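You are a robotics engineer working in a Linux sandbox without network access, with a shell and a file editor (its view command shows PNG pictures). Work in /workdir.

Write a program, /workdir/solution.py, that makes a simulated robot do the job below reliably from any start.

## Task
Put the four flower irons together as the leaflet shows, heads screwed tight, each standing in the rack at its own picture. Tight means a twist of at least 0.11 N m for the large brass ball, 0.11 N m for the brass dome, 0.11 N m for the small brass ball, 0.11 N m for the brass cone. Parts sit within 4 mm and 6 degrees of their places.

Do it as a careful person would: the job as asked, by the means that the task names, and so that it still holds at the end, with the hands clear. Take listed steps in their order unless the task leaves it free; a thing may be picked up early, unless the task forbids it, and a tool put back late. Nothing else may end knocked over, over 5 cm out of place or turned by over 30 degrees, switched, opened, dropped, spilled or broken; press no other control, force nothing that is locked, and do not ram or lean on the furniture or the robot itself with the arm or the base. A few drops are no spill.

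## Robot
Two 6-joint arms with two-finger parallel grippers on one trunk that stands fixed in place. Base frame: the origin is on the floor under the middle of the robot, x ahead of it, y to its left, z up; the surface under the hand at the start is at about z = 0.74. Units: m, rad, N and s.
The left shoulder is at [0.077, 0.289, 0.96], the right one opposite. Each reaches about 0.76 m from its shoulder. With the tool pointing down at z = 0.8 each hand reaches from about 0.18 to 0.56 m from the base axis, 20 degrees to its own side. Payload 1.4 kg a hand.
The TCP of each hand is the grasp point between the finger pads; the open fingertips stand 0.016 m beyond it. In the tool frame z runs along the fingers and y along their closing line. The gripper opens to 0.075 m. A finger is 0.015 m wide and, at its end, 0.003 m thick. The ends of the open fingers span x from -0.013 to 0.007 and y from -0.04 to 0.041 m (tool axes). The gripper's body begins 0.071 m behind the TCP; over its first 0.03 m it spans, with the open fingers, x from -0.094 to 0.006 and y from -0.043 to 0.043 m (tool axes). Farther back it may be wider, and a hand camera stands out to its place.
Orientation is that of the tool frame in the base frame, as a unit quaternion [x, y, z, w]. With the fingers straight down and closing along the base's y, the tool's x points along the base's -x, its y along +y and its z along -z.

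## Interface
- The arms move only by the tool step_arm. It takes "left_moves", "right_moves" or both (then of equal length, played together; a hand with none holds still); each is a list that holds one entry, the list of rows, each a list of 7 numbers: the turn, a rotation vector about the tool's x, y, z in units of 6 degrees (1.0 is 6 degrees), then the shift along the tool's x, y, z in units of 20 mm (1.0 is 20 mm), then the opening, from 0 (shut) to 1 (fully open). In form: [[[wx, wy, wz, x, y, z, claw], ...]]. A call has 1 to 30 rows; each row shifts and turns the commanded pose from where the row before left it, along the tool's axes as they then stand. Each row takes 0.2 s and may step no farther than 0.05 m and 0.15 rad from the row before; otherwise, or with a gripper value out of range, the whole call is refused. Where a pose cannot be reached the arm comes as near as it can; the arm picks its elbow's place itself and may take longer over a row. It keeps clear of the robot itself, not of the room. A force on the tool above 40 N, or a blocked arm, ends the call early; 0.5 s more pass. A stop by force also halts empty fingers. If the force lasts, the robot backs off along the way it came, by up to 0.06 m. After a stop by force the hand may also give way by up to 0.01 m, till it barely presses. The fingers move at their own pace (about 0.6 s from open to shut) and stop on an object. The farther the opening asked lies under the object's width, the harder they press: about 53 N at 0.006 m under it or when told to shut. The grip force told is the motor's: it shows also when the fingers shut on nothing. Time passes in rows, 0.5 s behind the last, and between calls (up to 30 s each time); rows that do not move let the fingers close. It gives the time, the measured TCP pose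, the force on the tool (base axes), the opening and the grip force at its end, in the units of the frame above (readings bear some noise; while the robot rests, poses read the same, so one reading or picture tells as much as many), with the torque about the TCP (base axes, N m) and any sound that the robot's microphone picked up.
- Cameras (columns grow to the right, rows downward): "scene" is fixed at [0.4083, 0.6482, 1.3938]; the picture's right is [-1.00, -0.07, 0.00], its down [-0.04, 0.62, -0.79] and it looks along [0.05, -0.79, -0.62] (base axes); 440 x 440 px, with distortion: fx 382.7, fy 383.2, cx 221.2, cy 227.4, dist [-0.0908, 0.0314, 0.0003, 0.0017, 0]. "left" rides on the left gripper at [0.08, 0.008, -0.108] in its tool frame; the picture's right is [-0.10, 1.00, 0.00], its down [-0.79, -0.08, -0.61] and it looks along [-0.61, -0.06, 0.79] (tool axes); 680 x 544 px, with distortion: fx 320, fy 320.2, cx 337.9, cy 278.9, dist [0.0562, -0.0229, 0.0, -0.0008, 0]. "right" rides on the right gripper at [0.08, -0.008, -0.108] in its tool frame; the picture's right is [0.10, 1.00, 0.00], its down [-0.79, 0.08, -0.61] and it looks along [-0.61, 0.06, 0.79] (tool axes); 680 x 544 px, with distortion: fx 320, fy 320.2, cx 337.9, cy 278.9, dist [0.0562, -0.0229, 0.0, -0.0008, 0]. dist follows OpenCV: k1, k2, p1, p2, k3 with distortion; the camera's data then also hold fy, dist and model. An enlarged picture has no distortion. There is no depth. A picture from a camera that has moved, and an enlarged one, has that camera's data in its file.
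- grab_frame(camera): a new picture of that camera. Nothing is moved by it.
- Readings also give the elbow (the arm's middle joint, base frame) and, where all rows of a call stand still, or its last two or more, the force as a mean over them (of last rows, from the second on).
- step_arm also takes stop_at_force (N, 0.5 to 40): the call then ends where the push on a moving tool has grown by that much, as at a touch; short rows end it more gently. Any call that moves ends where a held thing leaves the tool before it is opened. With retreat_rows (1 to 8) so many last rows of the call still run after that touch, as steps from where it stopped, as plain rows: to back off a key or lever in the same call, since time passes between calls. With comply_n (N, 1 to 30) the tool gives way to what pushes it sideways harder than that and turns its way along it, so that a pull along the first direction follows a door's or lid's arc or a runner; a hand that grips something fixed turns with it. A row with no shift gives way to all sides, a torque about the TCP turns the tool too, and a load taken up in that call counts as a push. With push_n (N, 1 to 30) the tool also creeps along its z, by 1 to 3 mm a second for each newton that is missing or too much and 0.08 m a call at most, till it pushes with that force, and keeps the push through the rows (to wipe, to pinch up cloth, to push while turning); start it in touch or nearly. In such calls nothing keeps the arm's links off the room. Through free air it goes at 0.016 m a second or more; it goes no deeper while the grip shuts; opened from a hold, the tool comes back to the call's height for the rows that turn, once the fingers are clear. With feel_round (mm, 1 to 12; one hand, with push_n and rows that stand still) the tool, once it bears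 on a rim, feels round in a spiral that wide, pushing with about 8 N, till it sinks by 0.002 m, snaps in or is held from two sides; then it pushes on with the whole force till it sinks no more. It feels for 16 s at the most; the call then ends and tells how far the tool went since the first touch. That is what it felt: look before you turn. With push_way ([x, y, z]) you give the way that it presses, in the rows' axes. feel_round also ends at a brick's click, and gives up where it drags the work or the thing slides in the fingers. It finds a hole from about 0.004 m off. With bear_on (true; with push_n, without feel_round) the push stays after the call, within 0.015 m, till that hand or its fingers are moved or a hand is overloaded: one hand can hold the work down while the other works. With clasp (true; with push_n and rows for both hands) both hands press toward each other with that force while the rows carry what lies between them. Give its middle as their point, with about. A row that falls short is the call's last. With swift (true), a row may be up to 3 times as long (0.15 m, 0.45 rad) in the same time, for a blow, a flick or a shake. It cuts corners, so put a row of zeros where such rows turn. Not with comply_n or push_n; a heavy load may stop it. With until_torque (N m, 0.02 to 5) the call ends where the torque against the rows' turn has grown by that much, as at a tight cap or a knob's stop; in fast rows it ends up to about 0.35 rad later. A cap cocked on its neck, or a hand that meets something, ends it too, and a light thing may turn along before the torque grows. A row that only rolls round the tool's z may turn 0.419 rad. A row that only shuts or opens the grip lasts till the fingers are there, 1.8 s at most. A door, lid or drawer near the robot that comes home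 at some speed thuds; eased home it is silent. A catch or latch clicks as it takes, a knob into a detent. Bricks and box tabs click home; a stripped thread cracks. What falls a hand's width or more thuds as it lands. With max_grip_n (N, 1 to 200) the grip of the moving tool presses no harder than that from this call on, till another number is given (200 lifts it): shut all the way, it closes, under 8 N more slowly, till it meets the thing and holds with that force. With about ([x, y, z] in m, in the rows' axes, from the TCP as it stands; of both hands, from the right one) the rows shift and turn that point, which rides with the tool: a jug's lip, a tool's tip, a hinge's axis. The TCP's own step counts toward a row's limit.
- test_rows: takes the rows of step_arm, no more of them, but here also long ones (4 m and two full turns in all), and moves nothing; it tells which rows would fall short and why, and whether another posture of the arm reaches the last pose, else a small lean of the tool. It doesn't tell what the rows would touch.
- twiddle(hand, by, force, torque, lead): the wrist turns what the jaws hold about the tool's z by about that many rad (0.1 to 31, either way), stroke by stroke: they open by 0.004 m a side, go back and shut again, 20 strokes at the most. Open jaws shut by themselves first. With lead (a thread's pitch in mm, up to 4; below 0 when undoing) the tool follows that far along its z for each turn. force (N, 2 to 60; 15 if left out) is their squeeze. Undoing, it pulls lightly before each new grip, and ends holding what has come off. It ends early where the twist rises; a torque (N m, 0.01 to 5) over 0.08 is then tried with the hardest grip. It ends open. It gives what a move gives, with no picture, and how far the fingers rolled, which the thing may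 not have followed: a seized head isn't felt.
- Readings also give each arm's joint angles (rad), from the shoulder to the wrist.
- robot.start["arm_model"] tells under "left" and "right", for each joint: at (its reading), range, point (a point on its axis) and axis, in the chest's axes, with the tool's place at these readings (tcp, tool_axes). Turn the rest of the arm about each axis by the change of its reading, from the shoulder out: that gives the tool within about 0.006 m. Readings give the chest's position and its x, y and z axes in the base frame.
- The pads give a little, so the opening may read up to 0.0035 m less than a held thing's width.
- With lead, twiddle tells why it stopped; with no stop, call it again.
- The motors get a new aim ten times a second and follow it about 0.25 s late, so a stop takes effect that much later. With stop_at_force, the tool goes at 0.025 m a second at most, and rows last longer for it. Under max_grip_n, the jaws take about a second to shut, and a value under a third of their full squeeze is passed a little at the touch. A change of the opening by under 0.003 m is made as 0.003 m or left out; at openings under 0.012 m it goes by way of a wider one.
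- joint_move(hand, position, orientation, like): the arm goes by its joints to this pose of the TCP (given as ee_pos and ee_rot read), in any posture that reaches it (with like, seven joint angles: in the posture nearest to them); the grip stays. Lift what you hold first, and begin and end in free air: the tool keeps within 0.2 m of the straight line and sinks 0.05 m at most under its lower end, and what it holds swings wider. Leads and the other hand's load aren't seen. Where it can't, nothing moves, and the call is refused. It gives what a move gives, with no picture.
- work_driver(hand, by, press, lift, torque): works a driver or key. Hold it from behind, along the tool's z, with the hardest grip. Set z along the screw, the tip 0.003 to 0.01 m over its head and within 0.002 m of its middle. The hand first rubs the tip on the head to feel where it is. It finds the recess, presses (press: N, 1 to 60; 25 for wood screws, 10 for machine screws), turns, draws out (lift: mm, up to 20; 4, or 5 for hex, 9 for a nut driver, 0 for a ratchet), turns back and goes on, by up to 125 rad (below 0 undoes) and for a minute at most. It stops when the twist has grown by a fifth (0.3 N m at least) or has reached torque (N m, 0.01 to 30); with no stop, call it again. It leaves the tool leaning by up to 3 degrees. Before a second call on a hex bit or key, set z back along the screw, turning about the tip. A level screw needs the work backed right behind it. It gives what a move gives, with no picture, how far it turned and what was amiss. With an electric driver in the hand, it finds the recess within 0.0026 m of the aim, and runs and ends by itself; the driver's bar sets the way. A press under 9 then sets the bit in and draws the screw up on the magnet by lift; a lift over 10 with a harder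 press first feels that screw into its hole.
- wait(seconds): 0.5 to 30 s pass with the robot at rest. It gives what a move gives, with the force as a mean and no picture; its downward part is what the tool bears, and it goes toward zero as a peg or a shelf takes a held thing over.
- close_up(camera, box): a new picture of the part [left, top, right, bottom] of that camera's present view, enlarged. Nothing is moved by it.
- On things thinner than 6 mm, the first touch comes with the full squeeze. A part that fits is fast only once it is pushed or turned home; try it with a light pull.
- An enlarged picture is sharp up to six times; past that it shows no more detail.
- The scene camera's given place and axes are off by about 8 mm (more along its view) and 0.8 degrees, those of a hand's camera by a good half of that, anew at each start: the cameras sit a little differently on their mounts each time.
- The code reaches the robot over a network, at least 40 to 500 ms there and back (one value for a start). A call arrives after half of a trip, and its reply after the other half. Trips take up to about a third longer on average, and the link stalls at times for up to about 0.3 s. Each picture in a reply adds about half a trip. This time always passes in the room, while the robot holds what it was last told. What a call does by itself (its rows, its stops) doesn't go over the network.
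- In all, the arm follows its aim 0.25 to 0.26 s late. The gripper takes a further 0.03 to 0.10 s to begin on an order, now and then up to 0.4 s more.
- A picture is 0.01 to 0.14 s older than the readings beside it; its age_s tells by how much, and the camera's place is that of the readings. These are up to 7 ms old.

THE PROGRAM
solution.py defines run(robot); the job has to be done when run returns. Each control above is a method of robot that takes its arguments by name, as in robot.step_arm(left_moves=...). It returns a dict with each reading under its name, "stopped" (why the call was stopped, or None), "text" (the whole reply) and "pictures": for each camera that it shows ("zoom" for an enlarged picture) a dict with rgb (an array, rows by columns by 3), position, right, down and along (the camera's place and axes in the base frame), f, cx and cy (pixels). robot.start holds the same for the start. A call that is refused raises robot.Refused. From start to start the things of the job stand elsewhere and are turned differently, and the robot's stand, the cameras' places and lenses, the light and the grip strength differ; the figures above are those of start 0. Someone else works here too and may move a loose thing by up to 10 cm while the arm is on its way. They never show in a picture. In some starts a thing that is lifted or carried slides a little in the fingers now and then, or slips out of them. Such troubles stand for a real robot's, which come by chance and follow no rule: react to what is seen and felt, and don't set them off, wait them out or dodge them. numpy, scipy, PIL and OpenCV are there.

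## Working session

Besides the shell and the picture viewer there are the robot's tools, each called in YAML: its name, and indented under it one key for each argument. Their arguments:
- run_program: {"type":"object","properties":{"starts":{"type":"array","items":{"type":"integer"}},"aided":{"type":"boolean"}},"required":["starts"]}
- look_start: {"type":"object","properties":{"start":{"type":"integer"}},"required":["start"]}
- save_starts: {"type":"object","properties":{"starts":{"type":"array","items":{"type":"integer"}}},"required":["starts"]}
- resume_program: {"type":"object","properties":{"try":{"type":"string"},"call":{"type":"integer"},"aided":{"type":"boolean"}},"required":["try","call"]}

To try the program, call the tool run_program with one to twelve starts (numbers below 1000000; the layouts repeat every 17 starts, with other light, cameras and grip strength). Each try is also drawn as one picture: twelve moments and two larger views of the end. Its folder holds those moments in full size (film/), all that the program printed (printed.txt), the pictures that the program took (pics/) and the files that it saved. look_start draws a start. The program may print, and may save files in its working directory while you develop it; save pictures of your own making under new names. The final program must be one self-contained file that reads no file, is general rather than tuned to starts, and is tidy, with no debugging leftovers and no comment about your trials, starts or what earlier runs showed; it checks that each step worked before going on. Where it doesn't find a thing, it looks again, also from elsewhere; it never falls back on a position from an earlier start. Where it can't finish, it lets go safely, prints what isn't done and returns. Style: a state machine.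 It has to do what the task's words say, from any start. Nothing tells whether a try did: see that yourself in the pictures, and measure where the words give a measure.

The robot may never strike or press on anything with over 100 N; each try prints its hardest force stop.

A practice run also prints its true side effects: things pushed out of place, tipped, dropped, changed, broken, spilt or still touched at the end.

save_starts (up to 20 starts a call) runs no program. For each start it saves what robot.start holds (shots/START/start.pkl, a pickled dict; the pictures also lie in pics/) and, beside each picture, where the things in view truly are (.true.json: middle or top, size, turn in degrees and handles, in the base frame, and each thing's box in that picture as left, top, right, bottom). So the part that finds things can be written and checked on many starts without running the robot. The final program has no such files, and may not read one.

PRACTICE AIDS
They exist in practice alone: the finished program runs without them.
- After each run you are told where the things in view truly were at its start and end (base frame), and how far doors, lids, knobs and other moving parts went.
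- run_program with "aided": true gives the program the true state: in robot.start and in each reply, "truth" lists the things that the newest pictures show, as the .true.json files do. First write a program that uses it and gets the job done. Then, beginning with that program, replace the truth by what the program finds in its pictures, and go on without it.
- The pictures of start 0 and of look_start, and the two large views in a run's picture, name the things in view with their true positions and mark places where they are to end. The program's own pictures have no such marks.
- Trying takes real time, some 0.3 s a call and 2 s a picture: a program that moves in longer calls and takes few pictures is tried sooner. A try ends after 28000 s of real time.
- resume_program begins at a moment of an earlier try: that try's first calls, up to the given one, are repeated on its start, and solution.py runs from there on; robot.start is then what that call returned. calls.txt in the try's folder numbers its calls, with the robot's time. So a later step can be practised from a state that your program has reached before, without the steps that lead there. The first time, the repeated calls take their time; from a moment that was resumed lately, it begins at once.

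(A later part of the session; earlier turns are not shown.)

```bash
cd /workdir && ls && wc -l src/*.py && cat src/g*.py
```

```text
dev
m1.png
m2.png
pics
runs
shots
show_truth.py
solution.py
src
start0
   236 src/a_geometry.py
   532 src/b_vision.py
    67 src/c_parts.py
   121 src/d_calibration.py
   221 src/e_arm.py
   291 src/f_space.py
   409 src/g_finding.py
   134 src/h_planning.py
   300 src/i_handling.py
   208 src/j_job.py
  2519 total


# ---------------------------------------------------------------- finding things

class Finder:
    """Finds the rack and the parts in the hand cameras' pictures."""

    WANTED = {HANDLE: 4, GUARD: 4, **dict.fromkeys(HEADS, 1)}
    GROUPS = ([HANDLE], HEADS, [GUARD])
    AREA = np.array([[0.2, -0.56], [0.78, 0.5]])
    SUPPORT, RACK_SUPPORT = {"wood": 0.65, "grey": 0.74, "brass": 0.72}, 0.73

    def __init__(self, bench):
        self.bench, self.guard_down = bench, False
        x, y = np.meshgrid(*(np.arange(low + 0.02, high, 0.04) for low, high in self.AREA.T))
        self.spots = np.c_[x.ravel(), y.ravel(), np.full(x.size, TABLE_Z)]

    def sight(self, arm, picture, shape, guess, doubt, thing=None, tries=1500):
        """Fit a shape whose pose is known to within a doubt, allowing for what may hide it.

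        A head that is seen from its top hides its neck, so it keeps the axis that it was known to have.
        """
        middle = guess.at(shape.middle)
        if not thing or thing not in (arm.load.family() if arm.load else ()):
            doubt = doubt + self.bench.calibration.doubt(picture, middle)
        found = fit(shape, guess, doubt, [picture], self.bench.screens(arm, picture.pose.p, middle, [thing]), tries)
        eye = unit(picture.pose.p - middle)
        if thing and shape in HEADS and min(found.pose.axis @ eye, thing.pose.axis @ eye) > 0.82:
            found.pose = thing.pose.shifted(found.pose.at(UP * shape.band) - thing.pose.at(UP * shape.band))
        return found

    def see(self, arm, picture, thing, doubt, tries=1500):
        return self.sight(arm, picture, thing.shape, thing.pose, doubt, thing, tries)

    @staticmethod
    def looseness(shape):
        """The doubt of a thing that has been put in its place: an iron may lean in its hole."""
        if shape is RACK:
            return spread([2 * MM, 2 * MM, MM], 0.5 * DEG)
        above = {HANDLE: 0, GUARD: Handle.SHOULDER}.get(shape, Handle.THREAD_END) - 0.017
        return levered(spread(1.3 * MM, [2 * DEG, 2 * DEG, 0]), shape.middle + UP * above)

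    def believes(self, shape, found):
        return found.support > 0.8 * self.SUPPORT[shape.material] and found.seen > 0.15

    def view(self, arm, points, despite, slope):
        """Take a camera to some near view of these points that looks down at about this slope."""

        def worth(cameras):
            way = points.mean(0) - cameras.p
            return (-6 * np.maximum(np.linalg.norm(way, axis=1), 0.25) - 2 * np.abs(unit(way)[:, 2] + slope)
                    + self.bench.random.uniform(0, 0.5, len(way)))

        self.bench.go_look(arm, worth, points, despite)

    def survey_view(self, arm, want, distance):
        """Look down on the most wanted part of the table, and lower the want of what is now seen."""

        def quality(cameras):
            way = self.spots - cameras.p[..., None, :]
            near = np.clip((distance - np.linalg.norm(way, axis=-1)) / 0.12 + 1, 0, 1)
            return arm.sees(cameras, self.spots) * near * np.clip((-unit(way)[..., 2] - 0.55) / 0.3, 0, 1)

        self.bench.go_look(arm, lambda cameras: quality(cameras) @ want / 5)
        want *= 1 - 0.8 * quality(arm.pose @ arm.lens)
        return arm.look()

    def free_arms(self):
        return [arm for arm in self.bench.arms if not arm.load]

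    def busier_arm(self, want):
        """The free arm on whose side more is left to see; the other one gets out of the picture."""
        arm = max(self.free_arms(), key=lambda one: np.sort(want[one.side * self.spots[:, 1] > 0])[-40:].sum()
                  * (1.6 if abs(one.pose.p[1]) < 0.33 else 1))
        self.bench.park(self.bench.other(arm))
        return arm

    def nearest_arm(self, point):
        arm = min(self.free_arms(), key=lambda one: norm(point - one.chain.base) - 0.1 * (abs(one.pose.p[1]) < 0.33))
        self.bench.park(self.bench.other(arm))
        return arm

    def rack_in(self, picture):
        """The best fit of the rack, the same way round as before, to a picture's long patches of wood."""
        wood = cv2.morphologyEx(np.uint8(picture.stuff("wood") > 0.5), cv2.MORPH_OPEN, disc(5)) * (picture.hidden == 0)
        count, labels = cv2.connectedComponents(wood)
        fits = []
        for label in range(1, count):
            patch = picture.on_level(np.argwhere(labels == label)[:, ::-1], TABLE_Z + Rack.TOP)
            corners = cv2.boxPoints(cv2.minAreaRect(np.float32(patch[:, :2])))
            side = max(np.diff(corners, axis=0), key=norm)
            if 0.18 < norm(side) < 0.42:
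                turned = bool(self.bench.rack) and side @ self.bench.rack.pose.R[:2, 0] < 0
                pose = Pose(spin(2, heading(side) + np.pi * turned), np.r_[corners.mean(0), TABLE_Z])
                for doubt in (spread(15 * MM, 2.5 * DEG), spread(6 * MM, 1.5 * DEG)):
                    found = fit(RACK, pose, doubt, [picture], tries=4000)
                    pose = found.pose
                fits.append(found)
        return max((found for found in fits if found.support > self.RACK_SUPPORT and found.seen > 0.7),
                   key=lambda found: found.support, default=None)

    def take_rack(self, picture, found):
        """Go on with the rack where this picture has it."""
        bench = self.bench
        if not bench.rack:
            bench.rack = Thing(RACK, found.pose)
            bench.things.append(bench.rack)
        bench.calibration.new_rack(found.pose)
        bench.calibration.add(picture, found)
        bench.rack.put(None, bench.calibration.rack())

    def locate_rack(self):
        """Search the table for the rack."""
        want = np.exp(-0.5 * (((self.spots[:, :2] - [0.55, 0]) / [0.09, 0.25]) ** 2).sum(1))
        for _ in range(12):
            arm = self.busier_arm(want)
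            picture = self.survey_view(arm, want, 0.5)
            found = self.rack_in(picture)
            if found:
                return self.take_rack(picture, found)
        raise Trouble("the rack is not to be found")

    def check_rack(self):
        """Look whether the rack stands where it did, and find it anew if not."""
        bench, rack = self.bench, self.bench.rack
        arm = self.nearest_arm(rack.middle)
        for _ in range(2):
            self.view(arm, rack.pose.at([[-0.11, 0, Rack.TOP], [0.11, 0, Rack.TOP]]), rack.family(), 0.75)
            picture = arm.look()
            found = self.see(arm, picture, rack, spread([8 * MM, 8 * MM, 0], [0, 0, 2 * DEG]), 4000)
            if found.support > self.RACK_SUPPORT:
                if norm(found.pose.p[:2] - rack.pose.p[:2]) < 3 * MM and norm(found.pose.minus(rack.pose)[5]) < DEG:
                    return
                self.take_rack(picture, found)
                break
        else:
            self.locate_rack()
        self.calibrate(arm, 3)

    def calibrate(self, arm, views=9):
        """Look at the rack from many postures. Tells how far the long face at its -y seemed the pictured one."""
        bench, earlier, votes = self.bench, [], []
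        rack, calibration = bench.rack, bench.calibration

        def worth(cameras):
            way = rack.middle - cameras.p
            q = arm.errors.solve(cameras @ arm.lens.inv())[0]
            new = np.min([np.linalg.norm(q - before, axis=1) for before in earlier or [q]], axis=0)
            near = np.minimum(0.42 - np.linalg.norm(way, axis=1), 0) + np.minimum(-0.4 - unit(way)[:, 2], 0)
            return np.minimum(new, 1.3) + 20 * near + bench.random.uniform(0, 0.2, len(q))

        for _ in range(2 * views):
            bench.go_look(arm, worth, rack.pose.at([[-0.11, 0, Rack.TOP], [0.11, 0, Rack.TOP]]), rack.family())
            picture = arm.look()
            found = self.see(arm, picture, rack, spread(4 * MM, 0.7 * DEG) * (len(earlier) < 3), 4000)
            if found.support < 0.9 and len(earlier) < 3:
                found = max(found, self.rack_in(picture) or found, key=lambda one: one.support)
            if found.support > self.RACK_SUPPORT and found.seen > 0.5:
                calibration.add(picture, found)
                rack.put(None, calibration.rack())
                earlier.append(arm.q)
                votes.append(self.pictured_side(picture, found.pose))
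            if len(earlier) == views:
                return sum(votes)
        raise Trouble(f"the {arm.name} camera sees too little of the rack")

    @staticmethod
    def pictured_side(picture, rack):
        """Above 0 if the rack's -y face shows the white strip or its +y face bare wood, below 0 if the reverse."""
        side = np.sign(rack.local(picture.pose.p)[1])
        face = rack.at(np.c_[np.linspace(-0.12, 0.12, 60), np.full(60, side * Rack.HALF[1]), np.full(60, 0.026)])
        face = face[picture.shows(face) & (unit(picture.pose.p - face) @ rack.R[:, 1] * side > 0.3)]
        return side * (sample(picture.stuff("wood"), picture.project(face)) - 0.5).sum()

    def missing(self):
        return [shape for shape, count in self.WANTED.items() if len(self.bench.all_of(shape)) < count]

    def open_pixels(self, picture, despite=None):
        """Where the middle of a part that is not yet known may lie in a picture."""
        rows, cols = np.indices(picture.hidden.shape)
        places = picture.on_level(np.dstack([cols, rows]), TABLE_Z + 0.015)
        mask = np.all((places[..., :2] > self.AREA[0] - 0.03) & (places[..., :2] < self.AREA[1]), -1)
        mask = np.uint8(mask & (np.linalg.norm(places - picture.pose.p, axis=2) < 0.55) & (picture.hidden == 0))
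        for thing in self.bench.things:
            skin = thing.pose.at(thing.shape.skin)
            if thing is not despite and picture.shows(skin).any() and picture.pose.local(skin)[:, 2].min() > 0.02:
                cv2.fillConvexPoly(mask, cv2.convexHull(np.int32(picture.project(skin))), 0)
        return mask

    def candidates(self, picture, shapes, mask, count):
        """Likely (score, shape, pose) of these kinds of part in each way that they rest, the best first."""
        if mask.sum() < 25:
            return []
        return sorted(((score, shape, pose) for shape in shapes
                       for tilt in shape.rests[:1 if shape is GUARD and not self.guard_down else None]
                       for score, pose in shape.silhouettes.scan(picture, tilt, mask, count)),
                      key=lambda candidate: -candidate[0])

    def on_table(self, arm, picture, shape, guess, slack, thing=None):
        """Fit a part that rests on the table or on a board, from a guess that may be off by this slack."""
        middle, tilt = guess.at(shape.middle), angle_between(guess.axis, UP)
        ray, level = unit(middle - picture.pose.p), spin(2, heading(guess.axis))
        lean = 8 * DEG if shape in HEADS else 1.5 * DEG
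        doubt = spread([slack, slack, 0.5 * MM], [lean, lean, 8 * DEG * np.sin(tilt)], level)
        doubt[:3, :3] += np.outer(ray, ray) * (5 * MM) ** 2
        return self.sight(arm, picture, shape, guess, doubt, thing, 2500)

    @staticmethod
    def grounded(shape, pose, picture):
        """A pose moved along the sight line toward resting on the table or a board; None if it is far from both."""
        height = pose.p[2] + shape.lowest(angle_between(pose.axis, UP)) - TABLE_Z
        if not -0.008 < height < 0.018:
            return None
        way = pose.at(shape.middle) - picture.pose.p
        if shape is HANDLE:
            level = 0.006 * (height > 0.003)
        else:
            mask = np.ones(picture.hidden.shape, np.uint8)
            cv2.fillConvexPoly(mask, cv2.convexHull(np.int32(picture.project(pose.at(shape.skin)))), 0)
            out = cv2.distanceTransform(mask, cv2.DIST_L2, 3) * norm(way) / picture.f
            wood = picture.stuff("wood")[(out > 2 * MM) & (out < 7 * MM) & (picture.hidden == 0)]
            level = Table.BOARD * (wood.sum() / (1 + len(wood)) + 40 * height > 0.56)
        return along(pose.p + 0.6 * (level - height) * unit(way) / min(unit(way)[2], -0.5), pose.axis)

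    def identify(self, arm, shapes, place, thing=None):
        """Take a close look at a place; gives the kind of part that best fits there, its pose and support.

        A part that is largely hidden gets no support, since it could be mistaken for another kind.
        """
        length = max(shape.length for shape in shapes)
        picture = arm.zoom(place[None], 0.6 * length + 0.012)
        mask = np.zeros(picture.hidden.shape, np.uint8)
        cv2.circle(mask, np.int32(picture.project(place)), int(0.016 * picture.f / norm(place - picture.pose.p)), 1, -1)
        mask &= self.open_pixels(picture, thing) & (picture.stuff(shapes[0].material) > 0.3)
        guesses = self.candidates(picture, shapes, mask, 1 if len(shapes) > 1 else 2)
        if thing:
            guesses.insert(0, (guesses[0][0] if guesses else 1, thing.shape, thing.pose))
        best, merit = (None, None, 0), 0
        for score, shape, guess in guesses[:6]:
            if score > max(0.7 * guesses[0][0], 0.3):
                found = self.on_table(arm, picture, shape, guess, 2 * MM, thing)
                pose = self.grounded(shape, found.pose, picture)
                if pose and found.merit > merit:
                    best, merit = (shape, pose, found.support * (found.seen > (0.5 if thing else 0.7))), found.merit
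        return best

    def note(self, thing, pose):
        """Enter a part that lies on the table, and what that tells of the table."""
        thing.put(None, pose)
        if thing not in self.bench.things:
            self.bench.things.append(thing)
        self.bench.table.prove([thing, self.bench.rack])
        if pose.p[2] + thing.shape.lowest(angle_between(pose.axis, UP)) < TABLE_Z + 0.0035:
            self.bench.table.bare |= self.bench.table.under([thing], 0.005)

    def solid(self, arm, thing, eye):
        """Whether a part that was seen from one eye lies at the same place from another, as no printed one does."""

        def worth(cameras):
            way = thing.middle - cameras.p
            return (-6 * np.maximum(np.linalg.norm(way, axis=1), 0.3) - 3 * np.maximum(unit(way)[:, 2], -0.65)
                    - 6 * np.maximum(unit(way) @ unit(thing.middle - eye), 0.8))

        with suppress(Trouble):
            self.bench.go_look(arm, worth, thing.middle[None])
            pose = self.find_again(arm, thing)
            return pose and norm(pose.at(thing.shape.middle) - thing.middle) < 8 * MM

    def harvest(self, arm, picture, groups, strictness):
        """Enter the missing parts that a picture shows, each borne out by a close look; near the leaflet, by two."""
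        bench, doubtful = self.bench, []
        for kinds in groups:
            shapes, tried = [shape for shape in kinds if shape in self.missing()], []
            if not shapes:
                continue
            coloured = picture.bare() == 0 if GUARD in kinds else picture.stuff(kinds[0].material) > 0.3
            for score, shape, pose in self.candidates(picture, shapes, self.open_pixels(picture) & coloured, 6):
                place = pose.at(shape.middle)
                near = [*tried, *(thing.middle for thing in bench.things)]
                if score < 0.45 or len(tried) > 6 or not set(kinds) & set(self.missing()):
                    break
                if min(norm(place - other) for other in near) < 0.014:
                    continue
                tried.append(place)
                shape, pose, support = self.identify(arm, kinds, place)
                if shape in self.missing() and support > strictness * self.SUPPORT[shape.material]:
                    if Table.behind(bench.rack, pose.p):
                        doubtful.append(Thing(shape, pose))
                    else:
                        self.note(Thing(shape, pose), pose)
        for thing in doubtful:
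            if thing.shape in self.missing() and self.solid(arm, thing, picture.pose.p):
                self.note(thing, thing.pose)

    def survey(self, around, groups=GROUPS):
        """Search till no part of these groups is missing: near a place first or, with none, all over the table."""
        want = np.where((self.spots[:, 0] < 0.72) & (np.abs(self.spots[:, 1] + 0.04) < 0.44), 1.0, 0.2)
        if around is not None:
            want = 0.05 * want + 5 * np.exp(-0.5 * (np.linalg.norm((self.spots - around)[:, :2], axis=1) / 0.09) ** 2)
        for view in range(26):
            complete = not any(shape in kinds for kinds in groups for shape in self.missing())
            if complete and (around is not None or want.mean() < 0.2):
                break
            want *= 1 / min(want.max(), 1)
            arm = self.busier_arm(want)
            picture = self.survey_view(arm, want, 0.36)
            self.bench.table.learn(picture)
            self.guard_down |= view > 11 or around is not None
            self.harvest(arm, picture, groups, 1 if view < 16 else 0.85)
        for arm in self.bench.arms:
            self.bench.park(arm)

    def find_iron(self, around):
        """Search for the handle of an iron that fell, and look what has stayed on its shaft."""
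        self.survey(around, [[HANDLE]])
        for handle in self.bench.all_of(HANDLE):
            if not handle.bearer and self.check_seat(Seat.on_shaft(handle, GUARD), GUARD):
                any(self.check_seat(Seat.on_shaft(handle, shape), shape) for shape in HEADS)

    def find_again(self, arm, thing):
        """Take a close look at a thing that is about to be taken; gives its pose, or None if it is not there."""
        if thing.bearer:
            found = self.see(arm, arm.zoom(thing.ends, 0.02), thing, self.looseness(thing.shape))
            return found.pose if self.believes(thing.shape, found) else None
        shape, pose, support = self.identify(arm, [thing.shape], thing.middle, thing)
        return pose if shape and support > 0.85 * self.SUPPORT[shape.material] else None

    def in_hand(self, arm, picture=None):
        """Find how the load now lies in the fingers."""
        thing = arm.load
        picture = picture or arm.zoom(thing.ends, thing.shape.radius + 0.012)
        lever, fits = thing.middle - arm.pose.at([0, 0, 0.008]), []
        for scale in (1, 3):
            doubt = spread(MM * np.array([2 * scale, 0.7, 2 * scale]), DEG * np.array([2, 4 * scale, 2]), arm.pose.R)
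            fits.append(self.see(arm, picture, thing, levered(doubt, lever), 1500 * scale))
            if fits[0].support > 0.85:
                break
        found = max(fits, key=lambda one: one.support - 0.03 * fits.index(one))
        if not found.support:
            raise Trouble(f"the {thing.shape.name} is not seen in the fingers")
        thing.put(arm, found.pose)
        return found

    def measure(self, thing, seat):
        """Where a part's foot lies from its seat's mouth, how surely, and the turn that would stand it upright."""
        offsets, tilts, both_seen = [], [], False
        doubt = spread(2 * MM, 1.5 * DEG) if thing.bearer in self.bench.arms else self.looseness(thing.shape)
        mark = next((one for one in seat.bearer.riders if one.shape is GUARD and one is not thing), seat.bearer)
        mouth = seat.bearer.pose.at(seat.mouth)
        points = np.r_[thing.ends, [mouth - UP * {RACK: 0.02, HANDLE: 0.07, GUARD: 0.04}[mark.shape]]]
        for arm in sorted(self.bench.arms, key=lambda one: one is not thing.bearer):
            picture = arm.zoom(points, 0.018)
            part = self.in_hand(arm, picture) if arm is thing.bearer else self.see(arm, picture, thing, doubt)
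            if not part.support:
                continue
            base = self.see(arm, picture, mark, self.looseness(mark.shape))
            both_seen |= base.seen > 0.1
            way, local = unit(mouth - picture.pose.p), mark.pose.local(mouth)
            error = (self.scatter(thing.shape, part, 0 * UP) + self.scatter(mark.shape, base, local)
                     + np.outer(way, way) * (2 * MM) ** 2)
            offsets.append((part.pose.p - base.pose.at(local), error))
            upright = rotvec(turning(part.pose.axis, UP))[:2]
            tilts.append((upright, part.covariance[3:5, 3:5] + np.eye(2) * (0.5 * DEG) ** 2))
        if not both_seen:
            raise Trouble(f"the cameras do not see the {thing.shape.name} at its seat")
        return *fuse(offsets), np.r_[fuse(tilts)[0], 0]

    def scatter(self, shape, found, point):
        """The covariance of a point of a fitted shape; a fit that is poorly borne out may be far off."""
        weakness = np.clip(self.SUPPORT[shape.material] - found.support, 0, 0.25)
        return (levered(found.covariance, found.pose.R @ (point - shape.middle))[:3, :3]
                + np.eye(3) * (25 * MM * weakness) ** 2)

    def face(self, bearer, points, anew=False):
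        """The arm that has these points over a thing in view from the side; one is taken there if need be."""
        arm = self.nearest_arm(points[0])
        if anew or not self.bench.in_view(arm, points, bearer.family()):
            self.view(arm, points, bearer.family(), 0.4)
        return arm

    def check_seat(self, seat, shape):
        """Look whether a part is in a seat, if it should or might be, and note what is seen."""
        bench, thing = self.bench, seat.occupant
        if not thing and shape not in self.missing():
            return False
        pose = thing.pose if thing else seat.pose
        for attempt in range(3):
            arm = self.face(seat.bearer, pose.at(np.outer([0.4, 0.7], UP * shape.length)), attempt > 0)
            picture = arm.zoom(pose.at([[0, 0, 0], [0, 0, shape.length]]), 0.02)
            if self.believes(shape, self.sight(arm, picture, shape, pose, self.looseness(shape), thing, 3000)):
                if not thing:
                    bench.things.append(Thing(shape, pose))
                    bench.things[-1].put(seat.bearer, pose)
                return True
        if thing:
            bench.forget(thing)
        return False

    def check_iron(self, iron, shape):
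        """Look whether an iron has its guard and its head, and whether a tight head is right down on the guard."""
        if all([self.check_seat(Seat.on_shaft(iron, part), part) for part in (GUARD, shape)]) and iron.head.tight:
            for attempt in range(2):
                self.face(iron, iron.pose.at(np.outer([Handle.SHOULDER, HANDLE.length + 0.01], UP)), attempt > 0)
                with suppress(Trouble):
                    seen = self.measure(iron.head, Seat(iron, UP * Handle.THREAD_END))[:2]
                    if fuse([seen, (0 * UP, np.diag([0.5 * MM, 0.5 * MM, 1]) ** 2)])[0][2] < 1.8 * MM:
                        return
            iron.head.tight = False
            raise Trouble(f"the {shape.name} is not seen screwed right down")
```

```bash
cd /workdir && cat src/e*.py src/h*.py
```

```text
# ---------------------------------------------------------------- the arms

class Link:
    """The robot's calls, and its newest readings."""

    def __init__(self, robot):
        self.robot, self.readings, self.halted = robot, dict(robot.start), False

    def call(self, name, **arguments):
        try:
            reply = getattr(self.robot, name)(**arguments)
        except self.robot.Refused as refusal:
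            raise Trouble(f"{name} was refused: {refusal}") from None
        self.readings.update(reply)
        return reply


class Arm:
    """One arm: moves its tool to true poses, works its fingers and takes its pictures."""

    OPEN, LINK_BALLS = 0.075, 8
    BAND = np.array([2.0, 5.5, 3.0, 3.0, 3.0, 3.5]) * 1e-3
    STIFFNESS = np.array([80, 80, 80, 10, 10, 10])
    FINGER = MM * np.array([(x, r, z, r) for z, r, xs in (
        (14, 2, (5, 0, -4)), (8, 2.5, (5, -3, -11)), (0, 3, (4, -7, -18)), (-10, 4, (3, -12, -27)),
        (-22, 5.5, (2, -18, -38)), (-36, 8, (-1, -26, -52)), (-52, 12, (-5, -30, -55, -82))) for x in xs])
    BODY = MM * np.array([(x, y, -73.5, 14) for x in (-82, -57, -31, -6) for y in (-32, -11, 11, 32)]
                         + [(-44, 0, z, 31) for z in (-110, -135, -160, -185)]
                         + [(86, 0, -118, 20), (50, 0, -130, 12), (15, 0, -135, 12)])

    def __init__(self, link, name):
        self.link, self.name, self.side = link, name, 1 if name == "left" else -1
        self.chain = Chain(link.readings["arm_model"][name], np.array(link.readings["chest position"]))
        self.errors = Errors(self.chain)
        self.q, self.swing = self.chain.angles(self.reading("joint angles")), 0.0
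        self.aim, self.slack, self.claw = self.q, np.zeros(6), 1.0
        self.riders, self.weight = [], 0.0
        self.update()
        self.find_fingers(link.readings["pictures"][name])

    def reading(self, what):
        return self.link.readings[f"{self.name}_{what}"]

    def update(self):
        q = self.chain.angles(self.reading("joint angles"))
        told = self.chain.pose(q).p
        q = q + np.linalg.pinv(self.chain.twists(q, told)[:3]) @ (self.reading("ee_pos") - told)
        self.swing = float(np.clip(self.swing + (q[0] - self.q[0]) / (0.1 * DEG), -1, 1))
        self.q = q

    @property
    def pose(self):
        return self.errors.pose(self.q, self.swing)

    @property
    def width(self):
        return self.reading("grip_width")

    @property
    def load(self):
        return self.riders[0] if self.riders else None

    def holds(self, width):
        return -4 * MM < self.width - width < 2.5 * MM

    def bulk(self, q, width):
        """Centres and radii of balls that fill the arm at these readings, those of the long links last."""
        finger = self.FINGER + [0, width / 2, 0, 0]
        hand = np.r_[finger, finger * [1, -1, 1, 1], self.BODY]
        _, points, axes = self.chain.frames(q)
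        shoulder, elbow, wrist, centre = (points[..., k, :] for k in (1, 2, 3, 4))
        links = [centre - 0.062 * axes[..., 4, :], centre, wrist]
        links += [elbow + share * (wrist - elbow) for share in (0.8, 0.6, 0.4, 0.2, 0)]
        links += [elbow + share * (shoulder - elbow) for share in (0.25, 0.5)]
        centres = np.concatenate([self.errors.pose(q).each(hand[:, :3]), np.stack(links, -2)], -2)
        return centres, np.r_[hand[:, 3], 0.033, 0.033, np.full(self.LINK_BALLS, 0.042)]

    def droop(self, q):
        """How far the load's weight pulls the soft joints from their command."""
        tool, points, axes = self.chain.frames(q)
        return self.weight * np.cross(axes, tool.p[..., None, :] - points)[..., 2] / self.STIFFNESS

    def play(self, path, **options):
        """Take the command along a path of joint readings, and let the arm come to rest."""
        path = np.r_[[self.aim], path, path[-1:]]
        poses = self.chain.pose(path)
        steps = poses[:-1].inv() @ poses[1:]
        rows = np.c_[rotvec(steps.R) / (6 * DEG), steps.p / 0.02, np.full(len(path) - 1, self.claw)]
        for first in range(0, len(rows), 30):
            reply = self.link.call("step_arm", **{f"{self.name}_moves": [rows[first:first + 30].tolist()]}, **options)
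            self.update()
            if reply["stopped"] or "out of reach" in reply["text"]:
                self.link.halted = True
                raise Trouble(reply["stopped"] or f"the {self.name} hand fell short")
        for change in np.diff(path, axis=0):
            self.slack = np.clip(self.slack + change, -self.BAND, self.BAND)
        self.aim = path[-1]

    def regain(self):
        """A halt changes the commands of both arms: give this one a known command again, where it is."""
        self.update()
        self.aim, self.slack = self.q + self.droop(self.q), np.zeros(6)
        tool = self.chain.pose(self.aim)
        with suppress(Trouble):
            self.link.call("joint_move", hand=self.name, position=tool.p.tolist(), like=self.reading("joint angles"),
                           orientation=Rotation.from_matrix(tool.R).as_quat().tolist())
        self.update()

    def paced(self, path, pace, turn):
        """A dense path thinned to rows of at most this shift and turn, eased at both ends."""
        poses = self.chain.pose(path)
        steps = poses[:-1].inv() @ poses[1:]
        cost = np.maximum(np.linalg.norm(steps.p, axis=1) / pace, np.linalg.norm(rotvec(steps.R), axis=1) / turn)
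        run = np.r_[0, np.cumsum(np.maximum(cost, np.abs(np.diff(path, axis=0)).max(1) / 0.2) + 1e-9)]
        count = int(np.ceil(run[-1]))
        lengths = np.r_[0.3, 0.7, np.ones(count - 2), 0.7, 0.3] if count > 2 else np.ones(count)
        marks = np.cumsum(lengths) / lengths.sum() * run[-1]
        return np.array([np.interp(marks, run, column) for column in path.T]).T

    def sweep(self, corners):
        """Move the joints in straight lines through these readings; more gently with a load."""
        corners = np.r_[[self.aim], corners + self.droop(corners)]
        pace, turn = (0.025, 0.10) if self.load else (0.04, 0.135)
        self.play(np.concatenate([self.paced(np.linspace(a, b, 40), pace, turn) for a, b in zip(corners, corners[1:])]))

    def readings_for(self, poses):
        path, room = self.errors.solve(stack(poses))
        if room[1:].min() < min(room[0], 0.005):
            raise Trouble(f"the {self.name} hand cannot reach there")
        return path

    def follow(self, poses, pace=0.02, turn=0.13):
        """Move the tool through true poses, the command leading by the joints' friction."""
        path, slack, commands = self.readings_for(poses), self.slack, [self.aim]
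        for change, q in zip(np.diff(path, axis=0), path[1:]):
            slack = np.clip(slack + 2 * change, -self.BAND, self.BAND)
            commands.append(q + slack + self.droop(q))
        self.play(self.paced(np.array(commands), pace, turn))

    def glide(self, goal, pace=0.008):
        """Move the tool in a straight line to a true pose."""
        start = self.pose
        self.follow([start.towards(goal, share) for share in np.linspace(0, 1, 12)], pace, 0.08)

    def nudge(self, goal, pace=0.004):
        """Move the command by as much as the tool is from a near goal, taking up the joints' slack."""
        start, shares = self.pose, np.linspace(0, 1, 8)
        path = self.readings_for([start.towards(goal, share) for share in shares])
        change = path[-1] - path[0]
        take_up = np.clip(np.abs(change) / 1.5e-3, 0, 1) ** 2 * (self.BAND * np.sign(change) - self.slack)
        path = path + self.droop(path)
        commands = self.aim + path - path[0] + 0.7 * np.outer(np.minimum(2 * shares, 1), take_up)
        self.play(self.paced(commands, pace, 0.04))

    def settle(self, goal, within=1.2 * MM, tries=4):
        """Correct the tool till it is read at the goal; tells how far off it still is."""
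        for _ in range(tries):
            miss = goal.minus(self.pose)
            if norm(miss[:3]) < within and norm(miss[3:]) < 1.2 * DEG:
                break
            self.nudge(goal)
        return norm(goal.p - self.pose.p)

    def bear(self, weight):
        """Take up a weight from what it rests on, or hand it over."""
        before = self.droop(self.q)
        self.weight, slack = weight, self.slack
        self.play(self.paced(np.linspace(self.aim, self.aim + self.droop(self.q) - before, 4), 0.006, 0.04))
        self.slack = slack

    def open(self, width):
        self.claw = float(np.clip(width / self.OPEN, 0, 1))
        self.play([self.aim])

    def shut(self, force):
        self.claw = 0.0
        self.play([self.aim], max_grip_n=force)

    def develop(self, data):
        """A picture, placed by the newest readings and the calibration."""
        picture = Picture(data, self.tint)
        self.update()
        picture.hand, picture.joints, picture.swing, picture.tool = self.name, self.q, self.swing, self.pose
        picture.pose = picture.tool @ self.lens
        picture.hidden |= Fingers(self.width).shadow(picture, picture.tool)
        return picture

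    def look(self):
        return self.develop(self.link.call("grab_frame", camera=self.name)["pictures"][self.name])

    def zoom(self, points, margin):
        """An enlarged picture that holds these points with a margin (m) round them."""
        local = (self.pose @ self.lens).local(points)
        depth = np.maximum(local[:, 2:], 0.03)
        uv = np.clip(local[:, :2] / depth * self.focal + self.centre, 0, self.size)
        half = np.ptp(uv, axis=0) / 2 + margin * self.focal / depth.min()
        least = max(1 / 6, 0.2 * MM * self.focal / depth.min())
        half = np.clip((half / self.centre).max(), least, 0.95) * self.size / 2
        middle = np.clip((uv.min(0) + uv.max(0)) / 2, half, self.size - half)
        box = np.rint(np.r_[middle - half, middle + half]).tolist()
        return self.develop(self.link.call("close_up", camera=self.name, box=box)["pictures"]["zoom"])

    def sees(self, cameras, points):
        """Which points each of these camera poses has in the part of its picture that is free of the fingers."""
        local = cameras.inv().each(points)
        uv = local[..., :2] / np.maximum(local[..., 2:], 1e-3) * self.focal + self.centre
        return np.all((uv > [0.08, 0.05] * self.size) & (uv < [0.92, 0.40] * self.size), -1)

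    def find_fingers(self, data):
        """Learn the picture's tint, and where the camera sits, from the open fingers."""
        colours = log_colours(np.ascontiguousarray(data["rgb"]), 1)
        rows, cols = colours.shape[:2]
        body = colours[int(0.82 * rows):int(0.95 * rows), int(0.3 * cols):int(0.7 * cols), 1:]
        self.tint = np.median(body, (0, 1)) + [0.13, 0.035]
        picture = Picture(data, self.tint)
        picture.pose = self.chain.pose(self.q).inv() @ picture.told
        found = fit(Fingers(self.width), Pose(), spread(4 * MM, 0.4 * DEG), [picture], tries=3000)
        self.lens = found.pose.inv() @ picture.pose
        self.focal, self.centre, self.size = picture.f, picture.centre, picture.size


# ---------------------------------------------------------------- planning grips

class Seat:
    """Where a part belongs: a point of a thing and its depth under the mouth.

    The mouth catches the part from some way aside, and holds it once it is some way inside.
    """

    def __init__(self, bearer, point, depth=0.0, catch=2.1 * MM, inside=3.5 * MM):
        self.bearer, self.point, self.depth = bearer, np.array(point, float), depth
        self.mouth, self.catch, self.inside = self.point + UP * depth, catch, inside

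    @staticmethod
    def in_rack(rack, hole):
        return Seat(rack, [Rack.HOLES_X[hole], 0, Rack.FLOOR], Rack.TOP - Rack.FLOOR, 3 * MM, 5.5 * MM)

    @staticmethod
    def on_shaft(handle, shape):
        height = Handle.SHOULDER if shape is GUARD else Handle.THREAD_START
        return Seat(handle, UP * height, HANDLE.length - height)

    @property
    def pose(self):
        return self.bearer.pose @ Pose(p=self.point)

    @property
    def occupant(self):
        return next((thing for thing in self.bearer.riders if norm(thing.offset.p - self.point) < 0.01), None)


class Move:
    """A tool pose at which an arm takes a thing or, with a place for it, lets go of it."""

    def __init__(self, cost, arm, thing, tool, place=None):
        self.cost, self.arm, self.thing, self.tool, self.place = cost, arm, thing, tool, place


def backed(tool, far=0.035):
    """Where the hand comes from to take a part, and goes when it has let go."""
    return tool.shifted(far * unit(0.4 * UP - tool.axis))


class Planner:
    """Chooses arms and grips that bring a kind of part to a seat, with stops on the table if need be."""

    HOVER, STOP, DIRECT = 0.022, 6, 10

    def __init__(self, bench, shape, grips, seat, leeway):
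        self.bench, self.shape, self.grips, self.seat, self.leeway = bench, shape, grips, seat, leeway

    def spaces(self, without):
        return [Space(self.bench, arm, [*without, *self.bench.arms]) for arm in self.bench.arms]

    def rate(self, space, tools, depth=0.0):
        """The cost of each tool pose (ways by turns), from which the hand must lift the part or back away."""
        cost = np.full(tools.p.shape[:-1], np.inf)
        way, turn = np.nonzero(np.abs(tools.R[..., 2, 1]) < 0.35)
        tools, shut, wide = tools[way, turn], self.grips.width, self.grips.opening
        poses = stack([tools, tools, backed(tools), tools.shifted(UP * (depth + self.HOVER))])
        q, room = space.arm.errors.solve(poses)
        keep, gap = np.flatnonzero(room.min(0) > 0.05), np.ones(len(way))
        for readings, width in zip(q, (wide, shut, wide, shut)):
            gap[keep] = np.minimum(gap[keep], space.clearance(readings[keep], width, far=0.015))
            keep = keep[gap[keep] > -self.leeway]
        cost[way[keep], turn[keep]] = (0.12 / room.min(0)[keep] + 2.5 * np.exp(-gap[keep] / (4 * MM))
                                       + q[0, keep, 4:] ** 2 @ [0.8, 0.15] + 3 * np.abs(tools.R[keep, 2, 1]))
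        return cost

    def seating(self, space, tools):
        """The cost of tool poses at the seat, where a head must not hide its own neck from the hand's camera."""
        steep = -unit(self.seat.pose.p + UP * self.shape.length / 2 - (tools @ space.arm.lens).p)[..., 2]
        return self.rate(space, tools, self.seat.depth) + 200 * np.maximum(steep - 0.78, 0) * (self.shape in HEADS)

    def stops(self, without):
        """Poses on bare parts of the table in which the part could be left for a new grip."""
        table, others = self.bench.table, [thing for thing in self.bench.things if thing not in without]
        free = (self.bench.heights() == 0) & ~table.under(others, 0.01)
        room, inside = (cv2.distanceTransform(np.uint8(mask), cv2.DIST_L2, 3) * Table.CELL
                        for mask in (free, table.proven))
        merit = (room > 0.025) * (inside > 0.02) * (np.minimum(room, 0.06) + 0.03 - 0.03 * table.cells[..., 0])
        for _ in range(8):
            place = table.cells[np.unravel_index(merit.argmax(), merit.shape)]
            if merit.max() <= 0:
                return
            merit[np.linalg.norm(table.cells - place, axis=2) < 0.08] = 0
            for tilt in self.shape.rests[:3]:
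                for bearing in np.arange(0, 360, 45 if tilt else 360) * DEG:
                    pose = self.shape.resting(place, tilt, bearing)
                    if room[table.index(pose.at(self.shape.skin))].min() > 0.007:
                        yield pose

    def places(self, spaces, stops):
        """For the seat and these stops: the costs by arm and way to grip, and the cost from there to the seat."""
        costs = np.array([[rate(space, pose @ self.grips.tools).min(1) for space in spaces]
                          for pose, rate in [(self.seat.pose, self.seating), *((stop, self.rate) for stop in stops)]])
        steps = np.array([(costs + cost + self.grips.cost).min((1, 2)) for cost in costs]) + self.STOP
        return costs, dijkstra(steps, indices=0)

    def take(self, thing, near, direct):
        spaces, tools = self.spaces([thing]), thing.pose @ self.grips.tools
        here = np.array([self.rate(space, tools, self.seat.depth if thing.bearer else 0) for space in spaces])
        if near:
            turn = np.arccos(np.clip((np.einsum("wtij,ij->wt", tools.R, near.pose.R) - 1) / 2, -1, 1))
            here += np.minimum(6 * turn + 60 * np.linalg.norm(backed(tools).p - near.pose.p, axis=2), 3)
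            here[1 - self.bench.arms.index(near)] += 3
        costs, onward = self.places(spaces, [] if direct or np.isinf(here).all() else self.stops(thing.family()))
        total = here + ((costs + onward[:, None, None]).min(0) + self.grips.cost)[..., None]
        side, way, turn = np.unravel_index(total.argmin(), total.shape)
        return Move(total.min(), self.bench.arms[side], thing, tools[way, turn])

    def taking(self, things, near=None):
        """The best way to take one of these things toward the seat; a hand that is near is preferred as it stands."""
        moves = [self.take(thing, near, True) for thing in things]
        if min(move.cost for move in moves) > self.DIRECT + 2 * bool(near):
            moves += [self.take(thing, near, False) for thing in things if not thing.bearer]
        return min(moves, key=lambda move: move.cost)

    def leaving(self, arm, to_seat):
        """The best place and tool pose for what an arm holds, as it lies in the fingers; no place means the seat."""
        thing = arm.load
        spaces = self.spaces(thing.family())
        space, turns = spaces[self.bench.arms.index(arm)], np.arange(0, 360, 5) * DEG
        held = Pose(spin(2, turns[None]), np.zeros((1, len(turns), 3))) @ thing.offset.inv()
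        cost = self.seating(space, self.seat.pose @ held)[0]
        move = Move(cost.min() if to_seat else np.inf, arm, thing, (self.seat.pose @ held)[0, cost.argmin()])
        if move.cost > self.DIRECT + self.STOP:
            stops = list(self.stops(thing.family()))
            for pose, rest in zip(stops, np.minimum(self.places(spaces, stops)[1][1:], 100)):
                cost = self.rate(space, pose @ held)[0] + rest
                if cost.min() < move.cost:
                    move = Move(cost.min(), arm, thing, (pose @ held)[0, cost.argmin()], pose)
        return move
```

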